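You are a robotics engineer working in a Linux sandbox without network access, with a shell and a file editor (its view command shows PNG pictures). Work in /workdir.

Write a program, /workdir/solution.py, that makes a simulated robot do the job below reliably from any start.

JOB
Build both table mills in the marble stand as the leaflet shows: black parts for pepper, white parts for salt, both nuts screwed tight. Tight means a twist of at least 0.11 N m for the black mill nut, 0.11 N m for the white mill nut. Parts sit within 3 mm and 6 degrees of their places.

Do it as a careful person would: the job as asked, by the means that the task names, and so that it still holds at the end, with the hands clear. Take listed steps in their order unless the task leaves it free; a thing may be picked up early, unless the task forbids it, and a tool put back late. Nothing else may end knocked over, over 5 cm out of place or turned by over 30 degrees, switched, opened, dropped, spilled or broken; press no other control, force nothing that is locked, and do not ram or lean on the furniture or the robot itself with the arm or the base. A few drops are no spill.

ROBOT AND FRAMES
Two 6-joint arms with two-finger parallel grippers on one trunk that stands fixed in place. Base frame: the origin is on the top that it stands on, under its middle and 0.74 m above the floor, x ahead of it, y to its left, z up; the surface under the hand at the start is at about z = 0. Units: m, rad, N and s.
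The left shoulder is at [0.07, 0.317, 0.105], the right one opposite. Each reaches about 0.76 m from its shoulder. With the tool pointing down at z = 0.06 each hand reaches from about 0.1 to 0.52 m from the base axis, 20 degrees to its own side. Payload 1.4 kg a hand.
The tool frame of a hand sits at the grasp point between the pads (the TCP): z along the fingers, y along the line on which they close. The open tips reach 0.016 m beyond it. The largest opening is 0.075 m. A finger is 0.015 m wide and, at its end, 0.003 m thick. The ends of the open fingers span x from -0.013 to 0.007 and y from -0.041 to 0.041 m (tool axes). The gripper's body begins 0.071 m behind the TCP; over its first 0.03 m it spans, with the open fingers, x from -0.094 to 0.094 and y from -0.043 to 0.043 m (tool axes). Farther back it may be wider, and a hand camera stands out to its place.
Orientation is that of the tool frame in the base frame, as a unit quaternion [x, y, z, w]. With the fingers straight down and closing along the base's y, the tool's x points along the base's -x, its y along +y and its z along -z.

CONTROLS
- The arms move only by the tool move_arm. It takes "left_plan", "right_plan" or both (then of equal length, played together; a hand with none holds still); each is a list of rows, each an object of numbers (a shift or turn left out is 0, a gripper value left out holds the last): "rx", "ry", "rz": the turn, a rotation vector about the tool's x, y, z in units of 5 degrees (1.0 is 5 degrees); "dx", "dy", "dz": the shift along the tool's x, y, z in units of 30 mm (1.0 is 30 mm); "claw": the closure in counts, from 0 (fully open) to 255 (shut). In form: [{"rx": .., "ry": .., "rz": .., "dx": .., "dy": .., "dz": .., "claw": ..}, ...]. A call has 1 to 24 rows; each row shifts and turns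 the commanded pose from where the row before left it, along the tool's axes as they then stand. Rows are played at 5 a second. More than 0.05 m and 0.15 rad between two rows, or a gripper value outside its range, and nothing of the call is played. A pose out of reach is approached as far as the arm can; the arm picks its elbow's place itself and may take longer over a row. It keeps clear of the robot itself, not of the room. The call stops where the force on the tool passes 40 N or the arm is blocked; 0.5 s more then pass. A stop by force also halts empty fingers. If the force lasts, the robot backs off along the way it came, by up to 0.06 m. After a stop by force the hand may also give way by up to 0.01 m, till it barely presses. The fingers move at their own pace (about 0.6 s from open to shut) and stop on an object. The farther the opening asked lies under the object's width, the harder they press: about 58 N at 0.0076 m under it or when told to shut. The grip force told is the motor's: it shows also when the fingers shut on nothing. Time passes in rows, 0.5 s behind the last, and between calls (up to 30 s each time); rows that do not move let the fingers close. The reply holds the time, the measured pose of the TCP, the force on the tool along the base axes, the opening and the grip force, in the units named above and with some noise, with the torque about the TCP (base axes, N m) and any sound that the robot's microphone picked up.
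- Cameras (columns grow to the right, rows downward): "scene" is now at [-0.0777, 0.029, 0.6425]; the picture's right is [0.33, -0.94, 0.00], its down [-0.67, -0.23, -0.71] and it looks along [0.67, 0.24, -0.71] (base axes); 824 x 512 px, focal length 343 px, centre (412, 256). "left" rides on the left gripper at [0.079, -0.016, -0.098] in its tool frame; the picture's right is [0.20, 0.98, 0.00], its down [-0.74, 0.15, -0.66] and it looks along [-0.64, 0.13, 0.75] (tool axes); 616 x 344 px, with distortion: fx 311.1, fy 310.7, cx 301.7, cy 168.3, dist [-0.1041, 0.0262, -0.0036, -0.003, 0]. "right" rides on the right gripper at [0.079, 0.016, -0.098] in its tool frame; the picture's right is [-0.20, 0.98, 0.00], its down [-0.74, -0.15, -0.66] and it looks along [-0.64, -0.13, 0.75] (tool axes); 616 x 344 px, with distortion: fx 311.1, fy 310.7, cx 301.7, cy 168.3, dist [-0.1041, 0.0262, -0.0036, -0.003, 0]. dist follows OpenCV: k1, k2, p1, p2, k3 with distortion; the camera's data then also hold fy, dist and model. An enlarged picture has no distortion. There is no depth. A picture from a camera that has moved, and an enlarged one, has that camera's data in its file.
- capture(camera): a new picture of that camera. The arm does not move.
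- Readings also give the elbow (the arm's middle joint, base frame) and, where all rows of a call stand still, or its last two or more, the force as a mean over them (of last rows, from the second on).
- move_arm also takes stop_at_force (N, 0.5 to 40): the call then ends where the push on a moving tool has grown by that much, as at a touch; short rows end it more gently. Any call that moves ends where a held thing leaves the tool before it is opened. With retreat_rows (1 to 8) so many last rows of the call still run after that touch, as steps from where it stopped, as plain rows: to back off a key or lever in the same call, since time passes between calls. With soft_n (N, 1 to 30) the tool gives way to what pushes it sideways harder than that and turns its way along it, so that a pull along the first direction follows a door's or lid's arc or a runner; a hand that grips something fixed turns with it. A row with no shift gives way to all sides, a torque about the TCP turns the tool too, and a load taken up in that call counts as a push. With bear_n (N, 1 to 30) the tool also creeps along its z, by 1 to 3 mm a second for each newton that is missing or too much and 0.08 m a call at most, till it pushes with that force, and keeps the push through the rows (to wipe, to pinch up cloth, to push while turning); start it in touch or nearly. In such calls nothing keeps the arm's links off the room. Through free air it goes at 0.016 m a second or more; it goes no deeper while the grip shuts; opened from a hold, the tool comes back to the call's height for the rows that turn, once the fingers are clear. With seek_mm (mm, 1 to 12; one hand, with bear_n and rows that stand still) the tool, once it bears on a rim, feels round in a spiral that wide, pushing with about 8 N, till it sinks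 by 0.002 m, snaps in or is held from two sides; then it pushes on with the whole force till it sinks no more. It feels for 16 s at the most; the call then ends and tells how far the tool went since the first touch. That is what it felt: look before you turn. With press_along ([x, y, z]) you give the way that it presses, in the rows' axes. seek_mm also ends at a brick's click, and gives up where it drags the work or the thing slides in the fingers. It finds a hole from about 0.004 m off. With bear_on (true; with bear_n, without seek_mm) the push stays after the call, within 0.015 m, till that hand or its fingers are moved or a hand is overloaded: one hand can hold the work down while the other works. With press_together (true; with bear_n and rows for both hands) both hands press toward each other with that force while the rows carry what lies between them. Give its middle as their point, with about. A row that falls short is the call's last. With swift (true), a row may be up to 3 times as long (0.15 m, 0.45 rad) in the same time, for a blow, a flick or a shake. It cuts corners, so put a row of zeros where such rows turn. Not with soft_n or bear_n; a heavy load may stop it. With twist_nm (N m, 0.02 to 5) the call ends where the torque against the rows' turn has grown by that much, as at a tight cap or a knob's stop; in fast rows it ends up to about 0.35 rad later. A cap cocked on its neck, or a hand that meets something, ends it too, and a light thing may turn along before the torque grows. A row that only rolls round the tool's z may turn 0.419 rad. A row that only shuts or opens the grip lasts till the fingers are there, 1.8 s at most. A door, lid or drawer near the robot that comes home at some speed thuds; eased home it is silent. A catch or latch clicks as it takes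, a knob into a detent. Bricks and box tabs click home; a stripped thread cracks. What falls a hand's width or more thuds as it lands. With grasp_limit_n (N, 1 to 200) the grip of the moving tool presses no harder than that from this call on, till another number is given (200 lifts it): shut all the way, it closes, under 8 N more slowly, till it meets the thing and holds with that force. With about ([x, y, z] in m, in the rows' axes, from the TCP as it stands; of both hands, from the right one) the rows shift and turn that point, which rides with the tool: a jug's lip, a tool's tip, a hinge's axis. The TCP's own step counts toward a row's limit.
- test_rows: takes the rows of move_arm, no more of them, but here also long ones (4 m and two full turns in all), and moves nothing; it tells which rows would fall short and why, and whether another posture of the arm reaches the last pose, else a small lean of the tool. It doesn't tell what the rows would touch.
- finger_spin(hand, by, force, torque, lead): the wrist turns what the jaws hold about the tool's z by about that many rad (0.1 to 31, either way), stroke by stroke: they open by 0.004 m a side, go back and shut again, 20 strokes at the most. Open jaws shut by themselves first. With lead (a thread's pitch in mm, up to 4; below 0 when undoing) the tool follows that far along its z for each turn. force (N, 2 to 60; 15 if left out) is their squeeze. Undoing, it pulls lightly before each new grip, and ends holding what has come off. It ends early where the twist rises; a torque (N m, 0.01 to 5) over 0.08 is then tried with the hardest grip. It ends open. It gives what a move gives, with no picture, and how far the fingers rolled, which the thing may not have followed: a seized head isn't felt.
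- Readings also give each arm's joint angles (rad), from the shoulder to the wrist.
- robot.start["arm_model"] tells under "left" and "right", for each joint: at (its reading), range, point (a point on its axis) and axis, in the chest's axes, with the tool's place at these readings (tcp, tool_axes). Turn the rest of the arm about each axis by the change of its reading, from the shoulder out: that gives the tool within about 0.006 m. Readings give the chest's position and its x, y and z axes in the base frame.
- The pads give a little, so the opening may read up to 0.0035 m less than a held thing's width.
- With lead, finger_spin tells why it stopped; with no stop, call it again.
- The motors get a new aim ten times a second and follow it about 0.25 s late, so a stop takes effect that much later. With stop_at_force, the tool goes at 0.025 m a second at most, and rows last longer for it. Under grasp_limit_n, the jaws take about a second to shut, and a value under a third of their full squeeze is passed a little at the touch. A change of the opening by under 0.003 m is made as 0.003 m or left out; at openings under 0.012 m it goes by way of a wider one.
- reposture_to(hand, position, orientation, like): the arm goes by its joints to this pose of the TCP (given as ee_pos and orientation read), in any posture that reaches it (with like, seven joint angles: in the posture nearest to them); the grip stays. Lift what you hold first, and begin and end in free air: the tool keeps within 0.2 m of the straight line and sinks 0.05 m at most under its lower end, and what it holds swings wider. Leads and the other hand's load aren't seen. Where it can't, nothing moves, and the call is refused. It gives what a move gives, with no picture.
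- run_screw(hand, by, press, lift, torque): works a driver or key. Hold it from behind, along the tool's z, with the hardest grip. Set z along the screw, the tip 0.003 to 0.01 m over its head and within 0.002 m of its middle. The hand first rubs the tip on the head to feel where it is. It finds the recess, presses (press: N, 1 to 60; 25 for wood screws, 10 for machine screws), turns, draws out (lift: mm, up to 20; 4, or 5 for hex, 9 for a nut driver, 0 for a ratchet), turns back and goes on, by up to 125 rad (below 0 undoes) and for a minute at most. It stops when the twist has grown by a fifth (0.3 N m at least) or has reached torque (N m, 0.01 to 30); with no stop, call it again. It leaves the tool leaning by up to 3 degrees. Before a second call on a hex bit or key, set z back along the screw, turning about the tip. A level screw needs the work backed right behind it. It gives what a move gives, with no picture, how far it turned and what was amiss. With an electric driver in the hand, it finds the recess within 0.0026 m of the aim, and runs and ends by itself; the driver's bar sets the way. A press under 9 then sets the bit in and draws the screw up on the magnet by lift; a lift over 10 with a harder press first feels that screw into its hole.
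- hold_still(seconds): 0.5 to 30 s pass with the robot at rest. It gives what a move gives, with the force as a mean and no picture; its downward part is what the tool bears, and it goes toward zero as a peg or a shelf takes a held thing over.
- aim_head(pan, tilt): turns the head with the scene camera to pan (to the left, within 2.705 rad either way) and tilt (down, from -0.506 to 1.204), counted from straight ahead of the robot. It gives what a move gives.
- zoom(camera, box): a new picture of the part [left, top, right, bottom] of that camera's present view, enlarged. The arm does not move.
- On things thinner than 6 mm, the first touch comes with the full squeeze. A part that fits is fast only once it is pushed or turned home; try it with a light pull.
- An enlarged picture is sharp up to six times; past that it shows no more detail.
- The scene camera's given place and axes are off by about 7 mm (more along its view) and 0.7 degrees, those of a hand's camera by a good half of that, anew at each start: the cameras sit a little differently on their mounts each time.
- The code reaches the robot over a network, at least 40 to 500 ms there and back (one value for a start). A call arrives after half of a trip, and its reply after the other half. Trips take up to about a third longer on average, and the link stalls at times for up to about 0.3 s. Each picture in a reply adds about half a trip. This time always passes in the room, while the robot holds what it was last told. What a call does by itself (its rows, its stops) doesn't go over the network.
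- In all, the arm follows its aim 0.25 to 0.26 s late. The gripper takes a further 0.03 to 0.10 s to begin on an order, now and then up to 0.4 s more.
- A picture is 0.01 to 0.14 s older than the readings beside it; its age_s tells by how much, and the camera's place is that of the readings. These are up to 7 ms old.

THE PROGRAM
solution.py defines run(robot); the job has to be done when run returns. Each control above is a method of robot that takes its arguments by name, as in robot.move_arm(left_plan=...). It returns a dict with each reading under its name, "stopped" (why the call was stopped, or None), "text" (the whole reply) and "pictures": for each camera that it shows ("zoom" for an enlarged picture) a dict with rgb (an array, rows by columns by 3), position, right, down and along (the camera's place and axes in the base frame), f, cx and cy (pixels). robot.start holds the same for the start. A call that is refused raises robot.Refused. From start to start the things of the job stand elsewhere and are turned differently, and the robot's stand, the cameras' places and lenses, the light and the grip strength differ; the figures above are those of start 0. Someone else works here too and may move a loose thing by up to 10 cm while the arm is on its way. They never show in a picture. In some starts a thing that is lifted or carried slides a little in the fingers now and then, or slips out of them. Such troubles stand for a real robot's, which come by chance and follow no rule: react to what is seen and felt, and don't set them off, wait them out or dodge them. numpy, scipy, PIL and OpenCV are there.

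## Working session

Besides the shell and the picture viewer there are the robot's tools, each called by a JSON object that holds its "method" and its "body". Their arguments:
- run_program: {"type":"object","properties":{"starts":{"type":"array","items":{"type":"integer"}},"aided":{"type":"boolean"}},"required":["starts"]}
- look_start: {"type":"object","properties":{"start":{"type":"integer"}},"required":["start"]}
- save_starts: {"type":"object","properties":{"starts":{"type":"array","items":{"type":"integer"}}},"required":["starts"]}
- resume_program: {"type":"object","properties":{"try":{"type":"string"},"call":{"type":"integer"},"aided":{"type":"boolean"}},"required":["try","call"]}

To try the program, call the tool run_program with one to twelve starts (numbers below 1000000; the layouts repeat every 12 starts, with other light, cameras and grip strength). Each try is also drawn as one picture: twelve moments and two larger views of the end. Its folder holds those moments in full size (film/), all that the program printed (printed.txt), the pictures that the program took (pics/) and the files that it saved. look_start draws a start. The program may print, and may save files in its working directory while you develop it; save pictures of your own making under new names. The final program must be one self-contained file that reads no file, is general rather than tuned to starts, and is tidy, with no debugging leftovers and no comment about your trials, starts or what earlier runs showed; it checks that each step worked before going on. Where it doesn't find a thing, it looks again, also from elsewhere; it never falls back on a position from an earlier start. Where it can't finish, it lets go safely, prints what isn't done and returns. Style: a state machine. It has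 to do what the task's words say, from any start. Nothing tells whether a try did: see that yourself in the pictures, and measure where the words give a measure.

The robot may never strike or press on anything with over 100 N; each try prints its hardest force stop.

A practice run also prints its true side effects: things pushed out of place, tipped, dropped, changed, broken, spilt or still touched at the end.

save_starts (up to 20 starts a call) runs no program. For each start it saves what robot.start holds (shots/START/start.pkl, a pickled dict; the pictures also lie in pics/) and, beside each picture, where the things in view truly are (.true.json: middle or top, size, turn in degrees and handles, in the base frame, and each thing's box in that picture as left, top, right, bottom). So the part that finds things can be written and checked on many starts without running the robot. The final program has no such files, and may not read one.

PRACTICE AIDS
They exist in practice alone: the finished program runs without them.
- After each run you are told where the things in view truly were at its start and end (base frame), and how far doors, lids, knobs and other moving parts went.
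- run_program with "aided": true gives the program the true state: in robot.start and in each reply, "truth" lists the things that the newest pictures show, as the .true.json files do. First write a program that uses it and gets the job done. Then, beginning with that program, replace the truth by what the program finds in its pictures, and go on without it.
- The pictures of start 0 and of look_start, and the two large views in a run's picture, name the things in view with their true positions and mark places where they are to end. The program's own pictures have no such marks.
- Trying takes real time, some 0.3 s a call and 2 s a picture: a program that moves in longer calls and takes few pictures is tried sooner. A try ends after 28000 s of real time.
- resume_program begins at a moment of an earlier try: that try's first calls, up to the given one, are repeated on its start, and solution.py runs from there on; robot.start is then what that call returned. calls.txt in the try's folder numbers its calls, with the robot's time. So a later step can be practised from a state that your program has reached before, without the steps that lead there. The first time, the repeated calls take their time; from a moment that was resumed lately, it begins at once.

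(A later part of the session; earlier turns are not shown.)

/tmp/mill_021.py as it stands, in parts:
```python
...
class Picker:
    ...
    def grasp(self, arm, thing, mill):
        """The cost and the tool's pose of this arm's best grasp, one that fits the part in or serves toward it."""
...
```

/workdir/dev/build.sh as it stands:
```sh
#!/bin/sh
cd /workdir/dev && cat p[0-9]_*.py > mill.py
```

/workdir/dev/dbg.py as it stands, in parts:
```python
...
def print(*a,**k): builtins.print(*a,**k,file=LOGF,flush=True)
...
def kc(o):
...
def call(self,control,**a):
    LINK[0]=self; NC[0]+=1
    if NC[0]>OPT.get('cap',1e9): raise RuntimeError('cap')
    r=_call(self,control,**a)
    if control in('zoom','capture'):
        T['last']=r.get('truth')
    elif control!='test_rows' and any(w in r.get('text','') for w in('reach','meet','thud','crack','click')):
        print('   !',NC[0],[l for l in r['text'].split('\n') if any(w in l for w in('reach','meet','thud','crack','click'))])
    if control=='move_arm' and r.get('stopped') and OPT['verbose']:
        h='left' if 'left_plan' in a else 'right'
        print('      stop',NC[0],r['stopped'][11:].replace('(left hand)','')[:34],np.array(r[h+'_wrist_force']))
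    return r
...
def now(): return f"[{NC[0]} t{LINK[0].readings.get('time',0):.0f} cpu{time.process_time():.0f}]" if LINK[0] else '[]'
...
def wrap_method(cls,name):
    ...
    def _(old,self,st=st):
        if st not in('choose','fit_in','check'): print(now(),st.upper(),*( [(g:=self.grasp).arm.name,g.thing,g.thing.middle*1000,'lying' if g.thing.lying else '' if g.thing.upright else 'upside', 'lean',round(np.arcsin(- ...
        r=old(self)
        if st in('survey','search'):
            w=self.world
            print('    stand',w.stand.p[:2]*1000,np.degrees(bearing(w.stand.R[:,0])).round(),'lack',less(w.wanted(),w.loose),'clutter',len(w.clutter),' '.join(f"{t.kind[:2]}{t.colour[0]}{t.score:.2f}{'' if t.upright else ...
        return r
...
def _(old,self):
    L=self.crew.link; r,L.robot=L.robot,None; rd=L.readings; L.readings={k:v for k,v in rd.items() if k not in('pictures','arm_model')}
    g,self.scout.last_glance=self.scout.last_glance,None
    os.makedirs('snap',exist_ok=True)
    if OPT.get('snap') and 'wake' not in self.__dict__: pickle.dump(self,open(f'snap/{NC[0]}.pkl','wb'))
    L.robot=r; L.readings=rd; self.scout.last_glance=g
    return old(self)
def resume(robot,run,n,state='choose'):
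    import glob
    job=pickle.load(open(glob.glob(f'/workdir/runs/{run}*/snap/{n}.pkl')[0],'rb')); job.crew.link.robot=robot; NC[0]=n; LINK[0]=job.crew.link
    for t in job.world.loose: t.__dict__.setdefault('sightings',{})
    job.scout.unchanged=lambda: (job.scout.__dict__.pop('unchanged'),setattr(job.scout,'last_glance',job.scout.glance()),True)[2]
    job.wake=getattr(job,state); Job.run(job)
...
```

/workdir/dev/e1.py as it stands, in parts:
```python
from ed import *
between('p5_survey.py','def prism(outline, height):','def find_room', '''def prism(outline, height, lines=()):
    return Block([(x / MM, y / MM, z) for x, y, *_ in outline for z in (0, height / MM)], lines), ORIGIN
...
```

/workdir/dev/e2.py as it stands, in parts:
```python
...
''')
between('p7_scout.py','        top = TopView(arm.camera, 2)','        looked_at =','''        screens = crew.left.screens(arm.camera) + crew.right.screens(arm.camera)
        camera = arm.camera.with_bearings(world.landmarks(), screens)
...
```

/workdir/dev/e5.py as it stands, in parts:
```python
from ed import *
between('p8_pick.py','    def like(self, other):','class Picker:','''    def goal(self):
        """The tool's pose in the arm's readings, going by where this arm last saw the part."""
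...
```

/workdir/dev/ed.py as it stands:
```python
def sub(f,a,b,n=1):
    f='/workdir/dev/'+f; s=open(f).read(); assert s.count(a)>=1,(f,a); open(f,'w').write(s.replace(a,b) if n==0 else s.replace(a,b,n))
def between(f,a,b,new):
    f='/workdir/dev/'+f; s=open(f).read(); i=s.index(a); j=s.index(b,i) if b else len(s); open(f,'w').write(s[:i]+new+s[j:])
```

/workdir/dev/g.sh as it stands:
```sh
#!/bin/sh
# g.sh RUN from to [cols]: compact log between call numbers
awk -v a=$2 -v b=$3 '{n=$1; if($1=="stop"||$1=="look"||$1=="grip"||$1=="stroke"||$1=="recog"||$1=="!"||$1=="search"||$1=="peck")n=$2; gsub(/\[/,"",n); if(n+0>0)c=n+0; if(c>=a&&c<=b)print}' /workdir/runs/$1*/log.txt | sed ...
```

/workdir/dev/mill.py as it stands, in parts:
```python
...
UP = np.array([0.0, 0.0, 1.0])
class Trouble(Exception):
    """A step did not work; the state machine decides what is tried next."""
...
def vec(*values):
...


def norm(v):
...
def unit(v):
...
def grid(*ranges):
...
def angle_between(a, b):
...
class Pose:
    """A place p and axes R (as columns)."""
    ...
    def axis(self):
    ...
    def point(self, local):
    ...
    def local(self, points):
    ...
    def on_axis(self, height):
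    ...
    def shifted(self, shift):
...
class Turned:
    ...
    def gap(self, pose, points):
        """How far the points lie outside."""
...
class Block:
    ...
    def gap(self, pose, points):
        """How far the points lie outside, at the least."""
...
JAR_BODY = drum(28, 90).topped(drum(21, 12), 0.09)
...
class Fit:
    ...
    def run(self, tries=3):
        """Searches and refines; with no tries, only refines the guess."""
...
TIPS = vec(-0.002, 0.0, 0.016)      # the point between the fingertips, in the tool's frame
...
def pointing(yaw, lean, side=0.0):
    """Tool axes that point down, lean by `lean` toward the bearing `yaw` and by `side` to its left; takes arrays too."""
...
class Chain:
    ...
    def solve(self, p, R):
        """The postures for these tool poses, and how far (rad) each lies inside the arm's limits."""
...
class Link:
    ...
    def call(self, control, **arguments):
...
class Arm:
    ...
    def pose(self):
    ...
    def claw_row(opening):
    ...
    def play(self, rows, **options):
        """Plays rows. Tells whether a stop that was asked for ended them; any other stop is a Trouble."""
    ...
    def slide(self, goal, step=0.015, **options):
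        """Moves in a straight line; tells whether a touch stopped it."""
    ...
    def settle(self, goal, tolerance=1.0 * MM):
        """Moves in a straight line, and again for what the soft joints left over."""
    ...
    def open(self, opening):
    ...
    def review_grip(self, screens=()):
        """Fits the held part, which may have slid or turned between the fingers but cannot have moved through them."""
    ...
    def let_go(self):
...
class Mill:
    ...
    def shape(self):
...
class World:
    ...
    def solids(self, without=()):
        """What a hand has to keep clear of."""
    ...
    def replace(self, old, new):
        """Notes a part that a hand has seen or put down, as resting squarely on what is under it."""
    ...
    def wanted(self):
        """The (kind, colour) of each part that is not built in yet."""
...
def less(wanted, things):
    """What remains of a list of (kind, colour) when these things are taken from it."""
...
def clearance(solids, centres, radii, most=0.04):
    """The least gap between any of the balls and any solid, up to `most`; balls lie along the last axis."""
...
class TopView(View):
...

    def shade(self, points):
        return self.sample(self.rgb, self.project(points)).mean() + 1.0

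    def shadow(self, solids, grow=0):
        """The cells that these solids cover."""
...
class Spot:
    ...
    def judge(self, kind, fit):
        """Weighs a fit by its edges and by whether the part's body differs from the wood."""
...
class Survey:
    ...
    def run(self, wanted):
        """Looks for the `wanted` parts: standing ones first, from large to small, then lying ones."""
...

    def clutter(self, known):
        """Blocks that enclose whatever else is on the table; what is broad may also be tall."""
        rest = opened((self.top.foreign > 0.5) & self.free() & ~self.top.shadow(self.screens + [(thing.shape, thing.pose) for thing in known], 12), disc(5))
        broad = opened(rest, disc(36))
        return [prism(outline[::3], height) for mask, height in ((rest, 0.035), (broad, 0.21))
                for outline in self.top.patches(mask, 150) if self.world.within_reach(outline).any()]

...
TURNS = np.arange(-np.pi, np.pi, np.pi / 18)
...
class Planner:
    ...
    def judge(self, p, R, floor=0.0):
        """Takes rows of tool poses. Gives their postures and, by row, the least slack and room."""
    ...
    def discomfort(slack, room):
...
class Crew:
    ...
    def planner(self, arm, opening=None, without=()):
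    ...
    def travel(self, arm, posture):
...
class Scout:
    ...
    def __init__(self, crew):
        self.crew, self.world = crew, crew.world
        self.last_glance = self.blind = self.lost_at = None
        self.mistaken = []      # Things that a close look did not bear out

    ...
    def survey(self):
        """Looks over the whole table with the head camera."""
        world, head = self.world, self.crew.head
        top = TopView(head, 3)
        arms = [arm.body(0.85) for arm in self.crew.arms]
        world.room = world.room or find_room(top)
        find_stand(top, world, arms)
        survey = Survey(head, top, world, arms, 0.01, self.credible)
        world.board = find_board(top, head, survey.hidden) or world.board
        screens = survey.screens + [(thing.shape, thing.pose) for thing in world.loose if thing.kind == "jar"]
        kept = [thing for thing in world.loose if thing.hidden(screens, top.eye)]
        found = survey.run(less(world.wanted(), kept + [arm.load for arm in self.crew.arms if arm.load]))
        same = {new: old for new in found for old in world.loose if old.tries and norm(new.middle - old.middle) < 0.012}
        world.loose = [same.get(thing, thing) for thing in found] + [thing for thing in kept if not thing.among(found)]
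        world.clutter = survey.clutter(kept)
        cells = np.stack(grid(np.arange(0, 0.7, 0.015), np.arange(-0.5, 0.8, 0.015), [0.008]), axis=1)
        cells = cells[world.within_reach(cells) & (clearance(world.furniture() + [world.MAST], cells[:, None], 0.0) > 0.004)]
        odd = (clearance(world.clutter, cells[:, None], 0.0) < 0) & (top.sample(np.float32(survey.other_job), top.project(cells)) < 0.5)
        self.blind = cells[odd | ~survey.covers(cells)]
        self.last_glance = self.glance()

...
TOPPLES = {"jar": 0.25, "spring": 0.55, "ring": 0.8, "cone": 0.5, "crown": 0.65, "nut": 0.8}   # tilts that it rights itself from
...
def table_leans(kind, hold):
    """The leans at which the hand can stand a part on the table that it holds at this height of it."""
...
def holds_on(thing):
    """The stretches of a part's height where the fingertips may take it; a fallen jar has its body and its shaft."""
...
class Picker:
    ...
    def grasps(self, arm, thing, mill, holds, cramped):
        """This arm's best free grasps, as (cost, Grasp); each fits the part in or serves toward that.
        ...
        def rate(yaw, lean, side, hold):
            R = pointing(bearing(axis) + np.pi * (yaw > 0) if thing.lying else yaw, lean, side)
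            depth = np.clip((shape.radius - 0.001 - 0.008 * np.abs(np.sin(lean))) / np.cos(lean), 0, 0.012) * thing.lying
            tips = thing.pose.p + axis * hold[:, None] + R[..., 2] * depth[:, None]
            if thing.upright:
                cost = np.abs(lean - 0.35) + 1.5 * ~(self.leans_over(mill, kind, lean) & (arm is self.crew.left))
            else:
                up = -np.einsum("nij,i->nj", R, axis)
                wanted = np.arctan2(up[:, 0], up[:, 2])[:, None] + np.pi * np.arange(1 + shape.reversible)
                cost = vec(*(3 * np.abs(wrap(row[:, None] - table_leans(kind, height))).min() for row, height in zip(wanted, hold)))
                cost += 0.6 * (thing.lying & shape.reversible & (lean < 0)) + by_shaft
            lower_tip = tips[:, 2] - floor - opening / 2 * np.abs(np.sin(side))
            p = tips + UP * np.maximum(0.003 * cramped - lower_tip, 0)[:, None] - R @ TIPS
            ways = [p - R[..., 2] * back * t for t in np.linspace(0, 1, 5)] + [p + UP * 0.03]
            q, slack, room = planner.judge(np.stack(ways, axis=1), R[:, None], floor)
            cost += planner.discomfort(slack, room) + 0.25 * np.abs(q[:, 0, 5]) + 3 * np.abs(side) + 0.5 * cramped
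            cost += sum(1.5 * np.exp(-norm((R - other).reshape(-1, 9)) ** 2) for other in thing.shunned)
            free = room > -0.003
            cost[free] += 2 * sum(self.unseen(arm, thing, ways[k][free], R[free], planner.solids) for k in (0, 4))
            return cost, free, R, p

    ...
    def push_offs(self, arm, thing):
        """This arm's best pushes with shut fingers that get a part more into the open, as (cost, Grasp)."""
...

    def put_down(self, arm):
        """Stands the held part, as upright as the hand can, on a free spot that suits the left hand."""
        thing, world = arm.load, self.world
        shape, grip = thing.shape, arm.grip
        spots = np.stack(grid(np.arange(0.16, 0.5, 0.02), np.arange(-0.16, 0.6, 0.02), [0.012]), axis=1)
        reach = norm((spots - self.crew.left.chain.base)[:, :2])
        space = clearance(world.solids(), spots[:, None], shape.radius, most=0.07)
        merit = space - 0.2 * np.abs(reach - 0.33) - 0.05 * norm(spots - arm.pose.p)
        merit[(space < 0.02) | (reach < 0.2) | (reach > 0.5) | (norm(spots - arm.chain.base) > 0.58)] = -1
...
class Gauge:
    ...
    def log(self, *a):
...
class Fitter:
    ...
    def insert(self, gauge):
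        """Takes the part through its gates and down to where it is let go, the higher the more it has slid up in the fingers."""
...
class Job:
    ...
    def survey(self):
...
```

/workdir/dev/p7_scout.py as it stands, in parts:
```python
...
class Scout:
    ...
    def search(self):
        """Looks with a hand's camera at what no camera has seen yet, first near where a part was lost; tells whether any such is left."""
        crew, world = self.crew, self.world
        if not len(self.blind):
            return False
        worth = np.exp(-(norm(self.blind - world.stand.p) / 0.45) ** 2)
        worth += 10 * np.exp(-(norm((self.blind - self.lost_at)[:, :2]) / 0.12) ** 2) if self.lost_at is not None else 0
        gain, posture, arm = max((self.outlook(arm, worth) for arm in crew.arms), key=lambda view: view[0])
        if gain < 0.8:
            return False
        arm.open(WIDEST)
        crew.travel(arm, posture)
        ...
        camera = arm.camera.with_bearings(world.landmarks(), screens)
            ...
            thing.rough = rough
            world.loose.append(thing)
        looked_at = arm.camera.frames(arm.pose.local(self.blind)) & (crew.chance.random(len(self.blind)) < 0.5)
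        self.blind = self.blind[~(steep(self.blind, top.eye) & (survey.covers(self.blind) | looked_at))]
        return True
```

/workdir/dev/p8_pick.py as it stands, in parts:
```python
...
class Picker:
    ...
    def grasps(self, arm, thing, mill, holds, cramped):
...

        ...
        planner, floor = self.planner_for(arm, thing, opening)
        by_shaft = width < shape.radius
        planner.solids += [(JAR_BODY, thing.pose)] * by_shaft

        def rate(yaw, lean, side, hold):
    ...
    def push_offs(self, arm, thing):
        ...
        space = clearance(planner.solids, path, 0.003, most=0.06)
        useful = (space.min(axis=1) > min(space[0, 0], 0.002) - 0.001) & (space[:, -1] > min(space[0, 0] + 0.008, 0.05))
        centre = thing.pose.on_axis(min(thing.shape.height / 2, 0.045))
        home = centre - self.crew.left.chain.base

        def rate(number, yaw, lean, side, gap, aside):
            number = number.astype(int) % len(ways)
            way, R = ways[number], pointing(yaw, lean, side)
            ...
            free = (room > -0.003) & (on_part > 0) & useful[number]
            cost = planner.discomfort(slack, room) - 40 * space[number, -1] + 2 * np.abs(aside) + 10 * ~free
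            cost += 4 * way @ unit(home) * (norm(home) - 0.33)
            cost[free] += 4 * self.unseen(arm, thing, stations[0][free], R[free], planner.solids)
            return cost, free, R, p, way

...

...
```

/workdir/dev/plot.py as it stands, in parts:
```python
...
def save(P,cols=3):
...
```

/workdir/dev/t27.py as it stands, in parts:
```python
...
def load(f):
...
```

```bash
cd /workdir/dev; python - <<'E'
from ed import *
sub('p5_survey.py','''    def shade(self, points):''','''    def tones(self):
        return np.log(cv2.GaussianBlur(self.rgb, (0, 0), 1.2) + 8)

    def shade(self, points):''')
sub('p5_survey.py','''    def clutter(self, known):''','''    def run_on_changes(self, wanted, earlier):
        """Looks again at what differs from `earlier` tones; this shows parts on the stand and against other things."""
        again = copy.copy(self)
        again.top = copy.copy(self.top)
        again.top.foreign = self.top.foreign * np.clip((norm(self.top.tones() - earlier) - 0.25) / 0.35, 0, 1)
        again.hidden = self.top.shadow([(shape, pose) for shape, pose in self.screens if shape.corners[:, 2].max() > 0.03])
        again.run(wanted)

    def clutter(self, known):''')
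sub('p7_scout.py','''        found = survey.run(less(world.wanted(), kept + [arm.load for arm in self.crew.arms if arm.load]))
''','''        wanted = less(world.wanted(), kept + [arm.load for arm in self.crew.arms if arm.load])
        found = survey.run(wanted)
        if self.first_tones is None:
            self.first_tones = top.tones()
        elif less(wanted, found):
            survey.run_on_changes(wanted, self.first_tones)
''')
sub('p7_scout.py','self.last_glance = self.blind = self.lost_at = None','self.first_tones = self.last_glance = self.blind = self.lost_at = None')
sub('dbg.py','''    g,self.scout.last_glance=self.scout.last_glance,None
    os.makedirs('snap',exist_ok=True)
''','''    g,self.scout.last_glance=self.scout.last_glance,None
    os.makedirs('snap',exist_ok=True)
    ft,self.scout.first_tones=self.scout.first_tones,None
    if not os.path.exists('snap/first.npy') and ft is not None: np.save('snap/first.npy',ft.astype(np.float16))
''')
sub('dbg.py','self.scout.last_glance=g\n','self.scout.last_glance=g; self.scout.first_tones=ft\n')
sub('dbg.py','''    for t in job.world.loose: t.__dict__.setdefault('sightings',{})
''','''    F=glob.glob(f'/workdir/runs/{run}*/snap/first.npy'); job.scout.first_tones=np.load(F[0]).astype(np.float32) if F else None
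''')
open('/workdir/dev/dbg.py','a').write('''
# ---- fault injection: OPT['drop']={kind:probability}; drops the load somewhere along the carry
RNG=np.random.default_rng(OPT.get('seed',0)); DROPS={}
@wrap_method(Arm,'sweep')
def _(old,self,postures):
    t=self.load
    if t is None or RNG.random()>=OPT.get('drop',{}).get(t.kind,0) or DROPS.get(t.kind,0)>=OPT.get('most',{}).get(t.kind,2) or (OPT.get('only_to_mill') and not T.get('to_mill')): return old(self,postures)
    DROPS[t.kind]=DROPS.get(t.kind,0)+1
    rows=[]; self.play=lambda r: rows.extend(r); old(self,postures); del self.play
    n=max(1,int(len(rows)*RNG.uniform(*OPT.get('share',(.1,1.0))))); rows=rows[:n]
    k=max(0,n-3); rows[k]=dict(rows[k],**self.claw_row(min(self.opening+.012,.075)))
    try: self.play(rows)
    except Trouble: pass
    print('  INJECT',NC[0],t,'row',n,'at',self.pose.p*1000); self.link.call('hold_still',seconds=1.0); self.play([self.claw_row(0)])
    raise Trouble('injected: the held thing left the tool')
@wrap_method(Fitter,'approach')
def _(old,self,*a):
    T['to_mill']=True
    try: return old(self,*a)
    finally: T['to_mill']=False
@wrap_method(Survey,'run_on_changes')
def _(old,self,*a):
    n=len(self.things); old(self,*a); print('    changes',NC[0],[(str(t),round(float(t.score),2),t.middle*1000,t.pose.axis) for t in self.things[n:]])
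@wrap_method(Scout,'survey')
def _(old,self):
    T['all']={}; old(self)
    odd=[o for o in T['all'].values() if kc(o) and o['centre'][2]<.08 and not any((t.kind,t.colour)==kc(o) and norm(t.middle-o['centre'])<.02 and abs(np.degrees(np.arccos(np.clip(t.pose.axis[2],-1,1)))-o['tilt'])%180<30 for t in self.world.loose)]
    if odd: print('    UNMATCHED',[(o['name'],np.array(o['centre'])*1000,o['tilt']) for o in odd])
    T.pop('all')
''')
sub('dbg.py','''        T['last']=r.get('truth')
''','''        T['last']=r.get('truth')
        if 'all' in T: T['all'].update({(o['name'],tuple(np.round(o['centre'],2))):o for o in r.get('truth') or []})
''')
sub('dbg.py',"round(g.opening,3)]","round(g.opening,3),'hold',round(g.thing.pose.local(g.pose.point(TIPS))[2],3)]")
E
sh build.sh; cat > t35.py <<'E'
import pickle,numpy as np,mill,time,sys
from mill import *
np.set_printoptions(precision=3,suppress=True,linewidth=170)
for f,kind in (('027_start2/snap/1029','nut'),('027_start0/snap/228','jar'),('027_start0/snap/40','jar'),('027_start0/snap/40','spring')):
    j=pickle.load(open(f'/workdir/runs/{f}.pkl','rb')); w=j.world
    t=[t for t in w.loose if t.kind==kind][0]; print(f,t,t.middle,t.pose.axis)
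    for arm in j.crew.arms:
      for holds in holds_on(t):
        for cr in (False,True):
            t0=time.time(); G=j.picker.grasps(arm,t,w.mills[0],holds,cr)
            print('  ',arm.name,holds,cr,len(G),round(time.time()-t0,1),[(round(float(c),2),round(float(np.arcsin(-g.pose.R[2,0])),2),round(float(np.arcsin(g.pose.R[2,1])),2),round(float(t.pose.local(g.pose.point(TIPS))[2]),3)) for c,g in G[:3]])
    t0=time.time(); G=j.picker.push_offs(j.crew.left,t); print('   push',len(G),round(time.time()-t0,1),[(round(float(c),2),g.stroke) for c,g in G[:3]])
E
python t35.py
```

```text
027_start2/snap/1029 black nut [0.124 0.355 0.009] [0. 0. 1.]Traceback (most recent call last):
  File "/workdir/dev/t35.py", line 10, in <module>
    t0=time.time(); G=j.picker.grasps(arm,t,w.mills[0],holds,cr)
                      ~~~~~~~~~~~~~~~^^^^^^^^^^^^^^^^^^^^^^^^^^^
  File "/workdir/dev/mill.py", line 1789, in grasps
    planner.solids += [(JAR_BODY, thing.pose)] * by_shaft
                      ~~~~~~~~~~~~~~~~~~~~~~~~~^~~~~~~~~~
TypeError: can't multiply sequence by non-int of type 'numpy.bool'
```

```bash
cd /workdir/dev; python - <<'E'
from ed import *
sub('p8_pick.py','''        by_shaft = width < shape.radius
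        planner.solids += [(JAR_BODY, thing.pose)] * by_shaft
''','''        by_shaft = bool(width < shape.radius)
        planner.solids += [(JAR_BODY, thing.pose)] * by_shaft
''')
E
sh build.sh; python t35.py
```

```text
027_start2/snap/1029 black nut [0.124 0.355 0.009] [0. 0. 1.]
   left (0.005, 0.005) False 0 0.1 []
   left (0.005, 0.005) True 18 0.4 [(5.09, -0.1, 0.33, 0.009), (5.21, -0.23, -0.24, 0.008), (5.52, -0.06, 0.36, 0.01)]
   right (0.005, 0.005) False 0 0.0 []
   right (0.005, 0.005) True 0 0.2 []
   push 6 0.8 [(0.82, array([ 0.01 , -0.054,  0.   ])), (0.96, array([ 0.01 , -0.054,  0.   ])), (1.14, array([ 0.01 , -0.054,  0.   ]))]
027_start0/snap/228 white jar [0.441 0.154 0.028] [0.609 0.793 0.   ]
   left (0.03, 0.078) False 0 0.2 []
   left (0.03, 0.078) True 0 0.5 []
   left (0.122, 0.138) False 0 0.2 []
   left (0.122, 0.138) True 0 0.4 []
   right (0.03, 0.078) False 0 0.2 []
   right (0.03, 0.078) True 0 0.2 []
   right (0.122, 0.138) False 0 0.0 []
   right (0.122, 0.138) True 0 0.1 []
   push 0 0.9 []
027_start0/snap/40 black jar [ 0.526 -0.119  0.074] [0. 0. 1.]
   left (0.076, 0.076) False 0 0.0 []
   left (0.076, 0.076) True 6 0.1 [(2.4, 0.75, 0.0, 0.076), (2.43, 0.75, -0.0, 0.076), (2.44, 0.76, 0.0, 0.076)]
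   right (0.076, 0.076) False 17 0.1 [(1.65, 0.5, 0.0, 0.076), (1.69, 0.5, 0.0, 0.076), (1.69, 0.5, 0.0, 0.076)]
   right (0.076, 0.076) True 30 0.2 [(2.15, 0.5, 0.0, 0.076), (2.18, 0.5, 0.0, 0.076), (2.19, 0.5, 0.0, 0.076)]
   push 6 0.2 [(-0.78, array([0.052, 0.019, 0.   ])), (-0.45, array([ 0.052, -0.019,  0.   ])), (0.04, array([ 0.042, -0.035,  0.   ]))]
027_start0/snap/40 steel spring [0.492 0.375 0.008] [0. 0. 1.]
   left (0.011, 0.011) False 30 0.2 [(0.0, 0.35, 0.0, 0.011), (0.04, 0.35, 0.0, 0.011), (0.04, 0.35, 0.0, 0.011)]
   left (0.011, 0.011) True 30 0.3 [(0.55, 0.33, 0.0, 0.011), (0.55, 0.34, 0.0, 0.011), (0.56, 0.35, 0.0, 0.011)]
   right (0.011, 0.011) False 0 0.0 []
   right (0.011, 0.011) True 0 0.0 []
   push 30 0.9 [(-2.1, array([-0.01 , -0.054,  0.   ])), (-2.08, array([-0.01 , -0.054,  0.   ])), (-2.07, array([-0.01 , -0.054,  0.   ]))]
```

```bash
cd /workdir/dev; python - <<'E'
from ed import *
sub('p8_pick.py','''        useful = (space.min(axis=1) > min(space[0, 0], 0.002) - 0.001) & (space[:, -1] > min(space[0, 0] + 0.008, 0.05))
        centre = thing.pose.on_axis(min(thing.shape.height / 2, 0.045))
        home = centre - self.crew.left.chain.base
''','''        centre = thing.pose.on_axis(min(thing.shape.height / 2, 0.045))
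        awkward = np.abs(norm(centre + ways * self.STROKE * vec(0, 1)[:, None, None] - arm.chain.base) - 0.33)
        useful = (space.min(axis=1) > min(space[0, 0], 0.002) - 0.001) & (space[:, -1] > min(space[0, 0] + 0.008, 0.05))
        useful &= awkward[1] < np.maximum(awkward[0] - 0.01, 0.17)
''')
sub('p8_pick.py','''            cost = planner.discomfort(slack, room) - 40 * space[number, -1] + 2 * np.abs(aside) + 10 * ~free
            cost += 4 * way @ unit(home) * (norm(home) - 0.33)
''','''            cost = planner.discomfort(slack, room) - 40 * space[number, -1] + 10 * awkward[1, number] + 2 * np.abs(aside) + 10 * ~free
''')
sub('p7_scout.py','''            world.loose.append(thing)
''','''            world.loose.append(thing)
            world.clutter = [(shape, pose) for shape, pose in world.clutter if shape.gap(pose, thing.middle) > 0.005]
''')
E
sh build.sh; sed -i 's/^    t=\[t for t in w.loose if t.kind==kind\]\[0\];/    t=[t for t in w.loose if t.kind==kind][0]; w.clutter=[(s,p) for s,p in w.clutter if s.gap(p,t.middle)>.005];/' t35.py; python t35.py | head -17
```

```text
027_start2/snap/1029 black nut [0.124 0.355 0.009] [0. 0. 1.]
   left (0.005, 0.005) False 0 0.1 []
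   left (0.005, 0.005) True 18 0.4 [(5.09, -0.1, 0.33, 0.009), (5.21, -0.23, -0.24, 0.008), (5.52, -0.06, 0.36, 0.01)]
   right (0.005, 0.005) False 0 0.0 []
   right (0.005, 0.005) True 0 0.2 []
   push 0 0.8 []
027_start0/snap/228 white jar [0.441 0.154 0.028] [0.609 0.793 0.   ]
   left (0.03, 0.078) False 0 0.1 []
   left (0.03, 0.078) True 0 0.4 []
   left (0.122, 0.138) False 5 0.2 [(6.67, 0.07, 0.0, 0.125), (6.84, 0.21, 0.0, 0.129), (7.25, 0.37, 0.0, 0.132)]
   left (0.122, 0.138) True 21 0.4 [(6.42, -0.15, -0.06, 0.128), (6.58, -0.22, -0.18, 0.123), (6.59, -0.02, 0.02, 0.126)]
   right (0.03, 0.078) False 0 0.1 []
   right (0.03, 0.078) True 0 0.2 []
   right (0.122, 0.138) False 0 0.0 []
   right (0.122, 0.138) True 0 0.1 []
   push 26 0.8 [(1.26, array([-0.042, -0.035,  0.   ])), (1.41, array([-0.042, -0.035,  0.   ])), (1.44, array([-0.042, -0.035,  0.   ]))]
027_start0/snap/40 black jar [ 0.526 -0.119  0.074] [0. 0. 1.]
```

```bash
cd /workdir/dev; python - <<'E'
from ed import *
sub('p8_pick.py','''        by_shaft = bool(width < shape.radius)
        planner.solids += [(JAR_BODY, thing.pose)] * by_shaft
''','''        by_shaft, screens = bool(width < shape.radius), planner.solids
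        planner.solids = screens + [(JAR_BODY, thing.pose)] * by_shaft
''')
sub('p8_pick.py','ways[k][free], R[free], planner.solids) for k','ways[k][free], R[free], screens) for k')
E
sh build.sh; python t35.py | sed -n 7,11p; cat > ../solution.py <<'E'
import sys; sys.path.insert(0,'/workdir/dev')
import mill, dbg, traceback, pickle
dbg.OPT.update(pkl=True,snap=True,cap=520)
old=pickle.load
def load(f):
    j=old(f); w=j.world; t=[t for t in w.loose if t.kind=='jar'][0]; w.clutter=[(s,p) for s,p in w.clutter if s.gap(p,t.middle)>.005]; del w.loose[2]; return j
pickle.load=load
def run(robot):
    try: dbg.resume(robot,'027_start0',228)
    except Exception as e: dbg.print(traceback.format_exc()); print(repr(e))
    finally: dbg.print(dbg.now(),'END')
E
```

```text
027_start0/snap/228 white jar [0.441 0.154 0.028] [0.609 0.793 0.   ]
   left (0.03, 0.078) False 0 0.2 []
   left (0.03, 0.078) True 0 0.4 []
   left (0.122, 0.138) False 4 0.2 [(2.67, 0.06, -0.0, 0.125), (2.87, 0.23, 0.0, 0.129), (3.25, 0.37, 0.0, 0.132)]
   left (0.122, 0.138) True 23 0.4 [(2.81, -0.02, -0.08, 0.125), (2.92, 0.14, -0.02, 0.127), (3.2, -0.16, -0.11, 0.12)]
```

{"method": "resume_program", "body": {"try": "027_start0", "call": 228, "aided": true}}

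```text
start 0: the program ran to its end; ended at 508 s after 292 calls; force stops 0; side effects: tm salt ring is still touched; picture: runs/029_start0/film.png
truly, at the start (base frame, m): marble mill stand middle [0.369, 0.289, 0.013], turned -86.0 degrees; peppercorn jar middle [0.52, -0.117, 0.074], turned 154.0 degrees; mill spring middle [0.138, 0.457, 0.008], turned 65.0 degrees; black grinding ring middle [0.351, 0.465, 0.012], turned -31.0 degrees; black grinding cone middle [0.281, 0.469, 0.01], turned 119.0 degrees; steel mill crown middle [0.451, 0.103, 0.025], turned 59.0 degrees; rock salt jar middle [0.335, 0.073, 0.074], turned -123.0 degrees; white grinding ring middle [0.574, 0.466, 0.012], turned 4.0 degrees; white grinding cone middle [0.421, 0.439, 0.01], turned -165.0 degrees; steel mill crown middle [0.47, 0.013, 0.025], turned 148.0 degrees; black mill nut middle [0.473, 0.509, 0.009], turned -36.0 degrees; white mill nut middle [0.479, 0.214, 0.009], turned -27.0 degrees; red crossbar middle [0.4, -0.3, 0.021], turned 0.0 degrees; bar rest middle [0.4, -0.255, 0.007], turned 0.0 degrees; funnel bridge middle [0.4, -0.215, 0.018], turned 0.0 degrees; black thumb nut middle [0.465, -0.43, 0.009], turned -180.0 degrees
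truly, at the end (base frame, m): marble mill stand middle [0.369, 0.289, 0.013], turned -86.0 degrees; peppercorn jar middle [0.375, 0.344, 0.086], turned -101.0 degrees; mill spring middle [0.375, 0.345, 0.116], turned -23.0 degrees; black grinding ring middle [0.375, 0.345, 0.12], turned -51.0 degrees; black grinding cone middle [0.281, 0.469, 0.01], turned 119.0 degrees; steel mill crown middle [0.463, 0.096, 0.025], turned 59.0 degrees; rock salt jar middle [0.379, 0.235, 0.086], turned -10.0 degrees; mill spring middle [0.379, 0.236, 0.116], turned -142.0 degrees; white grinding ring middle [0.378, 0.235, 0.18], turned 29.0 degrees; white grinding cone middle [0.421, 0.439, 0.01], turned -165.0 degrees; steel mill crown middle [0.47, 0.013, 0.025], turned 148.0 degrees; black mill nut middle [0.473, 0.509, 0.009], turned -36.0 degrees; white mill nut middle [0.479, 0.214, 0.009], turned -27.0 degrees; mill parts board middle [0.245, 0.335, 0.01], turned -90.0 degrees; leaflet middle [0.629, 0.204, 0.133], turned -92.0 degrees; funnel bridge middle [0.4, -0.215, 0.018], turned 0.0 degrees
RuntimeError('cap')
```

```bash
cd /workdir/dev; sh g.sh 029_start0 228 340 170
```

```text
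[232 t214 cpu2] PICK left white jar [440.6 153.9 28.] lying lean 0.06 side -0.0 open 0.026 hold 0.125
 recog 235 jar-0.0:0.70/0.74 jar+0.0:0.66/0.69 jar+0.0:0.41/0.41 jar-0.0:0.44/0.44 pale 2.05 det 1.09 off [-5.5 -0.3 -4.4]
 look 238 0.75 d1.1 [120.6 -2.2 29.1]
 look 240 0.75 d1.1 [122.8 -0.1 8.8]
 look 242 0.74 d1.0 [122.8 -0.4 -2.2]
 grip 245 [122.8 0. -2.2] -> [123. 0.3 15.2] [-1. -0. -0.1] w 0.0058 0.71
[245 t230 cpu5] DELIVER
 stop 248 row 1 : the held thing left the to [-0.2 0. 0.6]
deliver: the left arm stopped in row 1 (left hand): the held thing left the tool
[248 t237 cpu5] RECOVER
[249 t238 cpu5] SURVEY
 stand [371.4 290.5] -86.0 lack [] clutter 11 crs0.82 jaw0.88 crs0.81 cob0.88 nuw0.95 nub0.84 cow0.87 riw0.94 rib0.91 sps0.77 sps0.75
[276 t253 cpu12] PICK left white jar [276.6 38. 74.] lean 0.5 side 0.0 open 0.075 hold 0.076
 recog 279 jar+1.0:0.80/0.88 jar+1.0:0.80/0.87 pale 1.68 det 0.6 off [2.3 5.1 -4.1]
 look 282 0.80 d0.6 [32.1 1.6 117.2]
 look 284 0.77 d0.5 [34.4 -1.3 95.2]
 look 286 0.76 d0.7 [35. -1.4 79.4]
 look 288 0.76 d0.6 [35.8 0.2 80.9]
 look 290 0.76 d0.6 [34.9 0.6 83.2]
 grip 293 [34.9 0. 83.2] -> [35. -0.2 83.8] [-0.5 0. -0.9] w 0.0503 0.72
[293 t269 cpu13] DELIVER
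 grip 296 [35. -0.2 83.8] -> [34.6 -0.3 84.1] [-0.5 0. -0.9] w 0.0503 0.77
 302 G [-2.2 1.2 45.6] 0.8 true [-2.8 -0.7 41. 2.] r[-1.3 8.1 42.1]0.95/0.68 s[-3. 0.6 42.9]0.86/0.56 e[-3.9 0.1 37.5]
 grip 304 [34.6 -0.3 84.1] -> [34.2 -0.2 84.2] [-0.5 0. -0.9] w 0.0503 0.73
 306 G [1. -0.6 22.4] 2.4 true [0.2 -1.7 23. 2.] r[0.7 -2.8 23.9]0.92/0.81 s[0.6 -0.7 22.9]0.85/0.67 e[0.9 0.6 27.1]
 grip 308 [34.2 -0.2 84.2] -> [33.9 0. 84.] [-0.5 0. -0.9] w 0.0503 0.73
 310 G [1.2 -0.3 20.9] 1.5 true [1.2 -0.7 21. 1.] r[0.9 -2.7 22.3]0.94/0.85 s[1.1 -0.2 21.4]0.86/0.69 e[1.2 -1.3 20.5]
 grip 312 [33.9 0. 84.] -> [34.1 -0.3 84.1] [-0.5 0. -0.9] w 0.0503 0.75
 314 G [-0.5 0.5 20.1] 0.9 true [-0.8 0.3 20. 1.] r[-0.8 -1.8 21.5]0.93/0.85 s[-0.6 0.6 20.7]0.85/0.68 e[-0.2 0.9 20.4]
 grip 316 [34.1 -0.3 84.1] -> [34.1 -0.1 84.] [-0.5 -0. -0.9] w 0.0503 0.74
 318 G [-1.1 0.7 9.8] 1.1 true [-1.8 0.3 10. 1.] r[-1.2 0.1 10.3]0.89/0.83 s[-1.1 0.6 10.3]0.77/0.65 e[-0.7 0.6 9.]
 peck 318 ok [-0.3 -0.4] play 1.2 next [0. -0.2]
 323 G [-1.2 0.9 0.2] 0.5 true [-1.8 0.3 0. 0.] r[-1.4 -0.2 1.1]0.86/0.79 s[-1.4 0.9 0.6]0.82/0.84
the jar of the salt mill is in place
[328 t306 cpu18] PICK left steel spring [138.6 457.5 8.] lean 0.34 side -0.0 open 0.033 hold 0.011
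 recog 331 spring+1.0:0.74/0.73 spring+1.0:0.73/0.71 spring+0.0:0.57/0.54 spring+0.0:0.54/0.51 pale 0.89 det 1.85 off [-4.3 -3.9 -1.2]
 look 334 0.69 d1.7 [1.6 -3.9 60.2]
 look 336 0.65 d1.6 [-0.1 -1. 39.8]
 look 338 0.75 d1.5 [2.5 -0.2 26.2]
```

```bash
cd /workdir/dev; python - <<'E'
from ed import *
between('p8_pick.py','    def put_down(',None,'''    def resting_place(self, arm):
        """The tool's pose that stands the held part, as upright as it can, on a free spot that suits the left hand."""
        thing, world = arm.load, self.world
        shape, grip = thing.shape, arm.grip
        spots = np.stack(grid(np.arange(0.16, 0.5, 0.02), np.arange(-0.16, 0.6, 0.02), [0.012]), axis=1)
        reach = norm((spots - self.crew.left.chain.base)[:, :2])
        space = clearance(world.solids(), spots[:, None], shape.radius, most=0.07)
        merit = space - 0.2 * np.abs(reach - 0.33) - 0.05 * norm(spots - arm.pose.p)
        merit[(space < 0.02) | (reach < 0.2) | (reach > 0.5) | (norm(spots - arm.chain.base) > 0.58)] = -1
        order = np.argsort(-merit)[:60:3]
        leans = table_leans(thing.kind, grip.local(TIPS)[2])
        heights = pointing(0.0, leans)[:, 2] @ grip.axis
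        leans = leans[np.argsort(-(np.abs(heights) if shape.reversible else heights))[:4]]
        number, yaw, lean = grid(order, TURNS[::2], leans)
        R = pointing(yaw, lean)
        axis = R @ grip.axis
        tilt = np.arccos(np.abs(axis[:, 2]) if shape.reversible else axis[:, 2])
        outward = np.sum(unit(axis * vec(1, 1, 0)) * unit(spots[number] - self.crew.left.chain.base), axis=1)
        cost = 4 * tilt - 20 * merit[number] + np.where(tilt > TOPPLES[thing.kind], 3 - outward, 0)
        p = spots[number] - R @ grip.on_axis(shape.height / 2)
        p[:, 2] = -(grip.point(shape.corners) @ R[:, 2].T).min(axis=0)
        ways = np.stack([p, p + UP * 0.025, p - R[..., 2] * 0.06], axis=1)
        planner = self.crew.planner(arm, thing.opening)
        q, slack, room = planner.judge(ways, R[:, None])
        best = np.argmin(cost + planner.discomfort(slack, room) + 0.25 * np.abs(q[:, 0, 5]))
        if room[best] < 0:
            raise Trouble(f"there is no free spot for the {thing}")
        return Pose(p[best], R[best])

    def put_down(self, arm):
        """Stands the held part on the table; if it has turned in the fingers on the way, chooses its place anew."""
        thing = arm.load
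        for _ in range(2):
            goal, grip = self.resting_place(arm), arm.grip
            self.crew.travel(arm, arm.chain.solve(goal.p + UP * 0.025, goal.R)[0])
            arm.review_grip()
            if angle_between(grip.axis, arm.grip.axis) < 0.1:
                break
        arm.settle(goal.shifted(UP * 0.014), 0.002)
        arm.slide(goal.shifted(-UP * 0.016), step=0.002, stop_at_force=6)
        thing.pose = arm.pose * arm.grip
        arm.let_go()
        arm.slide(arm.pose.shifted(-arm.pose.axis * 0.06), step=0.01)
        self.world.replace(None, thing)
''')
open('/workdir/dev/dbg.py','a').write('''
@wrap_method(Job,'pick')
def _(old,self):
    if self.grasp.thing.kind==OPT.get('until'): raise RuntimeError('until')
    return old(self)
''')
sub('dbg.py',"RNG=np.random.default_rng(OPT.get('seed',0)); DROPS={}","RNG=np.random.default_rng(); DROPS={}")
E
sh build.sh; cat > ../solution.py <<'E'
import sys; sys.path.insert(0,'/workdir/dev')
import mill, dbg, traceback
dbg.OPT.update(pkl=True,snap=True,cap=900,drop=dict(jar=.8),most=dict(jar=3),only_to_mill=True,until='spring')
def run(robot):
    try: mill.run(robot)
    except Exception as e: dbg.print(traceback.format_exc()); print(repr(e))
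    finally: dbg.print(dbg.now(),'END')
E
cat sm.py
```

```text
"""sm.py RUN : one line per insertion + troubles"""
import sys,glob,re
for f in sorted(glob.glob(f'/workdir/runs/{sys.argv[1]}*/log.txt') or glob.glob(f'/workdir/runs/{sys.argv[1]}*/printed.txt')):
    L=open(f).read().split('\n'); out=[]; pk=''; reads=0; st=[]; t=''; err=[]
    for l in L:
        s=l.strip()
        m=re.match(r'\[(\d+) t(\d+) cpu(\d+)\]',s)
        if m: t=m.group(1)
        if s.startswith('peck'): pk+='o' if ' ok ' in s else 'x'
        elif re.match(r'\d+ G',s):
            reads+=1; m=re.match(r'\d+ G \[(.*?)\].*?true \[(.*?)\]',s)
            if m:
                a,b=[[float(v) for v in g.split()] for g in m.groups()]; err.append(((a[0]-b[0])**2+(a[1]-b[1])**2)**.5)
        elif s.startswith('stroke'): st.append(s.split())
        elif s.endswith('is in place'):
            e=sorted(err[-4:]); out.append(f"{s.split()[1][:2]}{s.split()[4][0]}:{pk}/{reads}"+(f"e{e[len(e)//2]:.1f}" if e else '')); pk='';reads=0; err=[]
        elif s.endswith('is tight'):
            out.append(f"tight({sum(x[3]=='0' for x in st)}+{','.join(x[5][1:] if x[5][0]=='0' else x[5][:3] for x in st if x[3]!='0')} h{st[-1][2]})"); st=[];reads=0;err=[]
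        elif re.match(r'(\w+: |not done|Traceback|\w+Error|both mills|shove|watch|the .* does not sit)',s): out.append(f'\n   @{t} {pk} {s[:90]}\n  '); pk=''
        elif s.startswith('!'): out.append('\n   '+s[:100]+'\n  ')
        elif s.startswith('refused'): out.append('R%d'%len(s.split()[2]))
        elif s.startswith('search'): out.append('S'+s.split()[1])
        elif s.endswith('END'): out.append(s)
    print(f.split('/')[-2],' '.join(out).replace('\n   \n','\n'))
```

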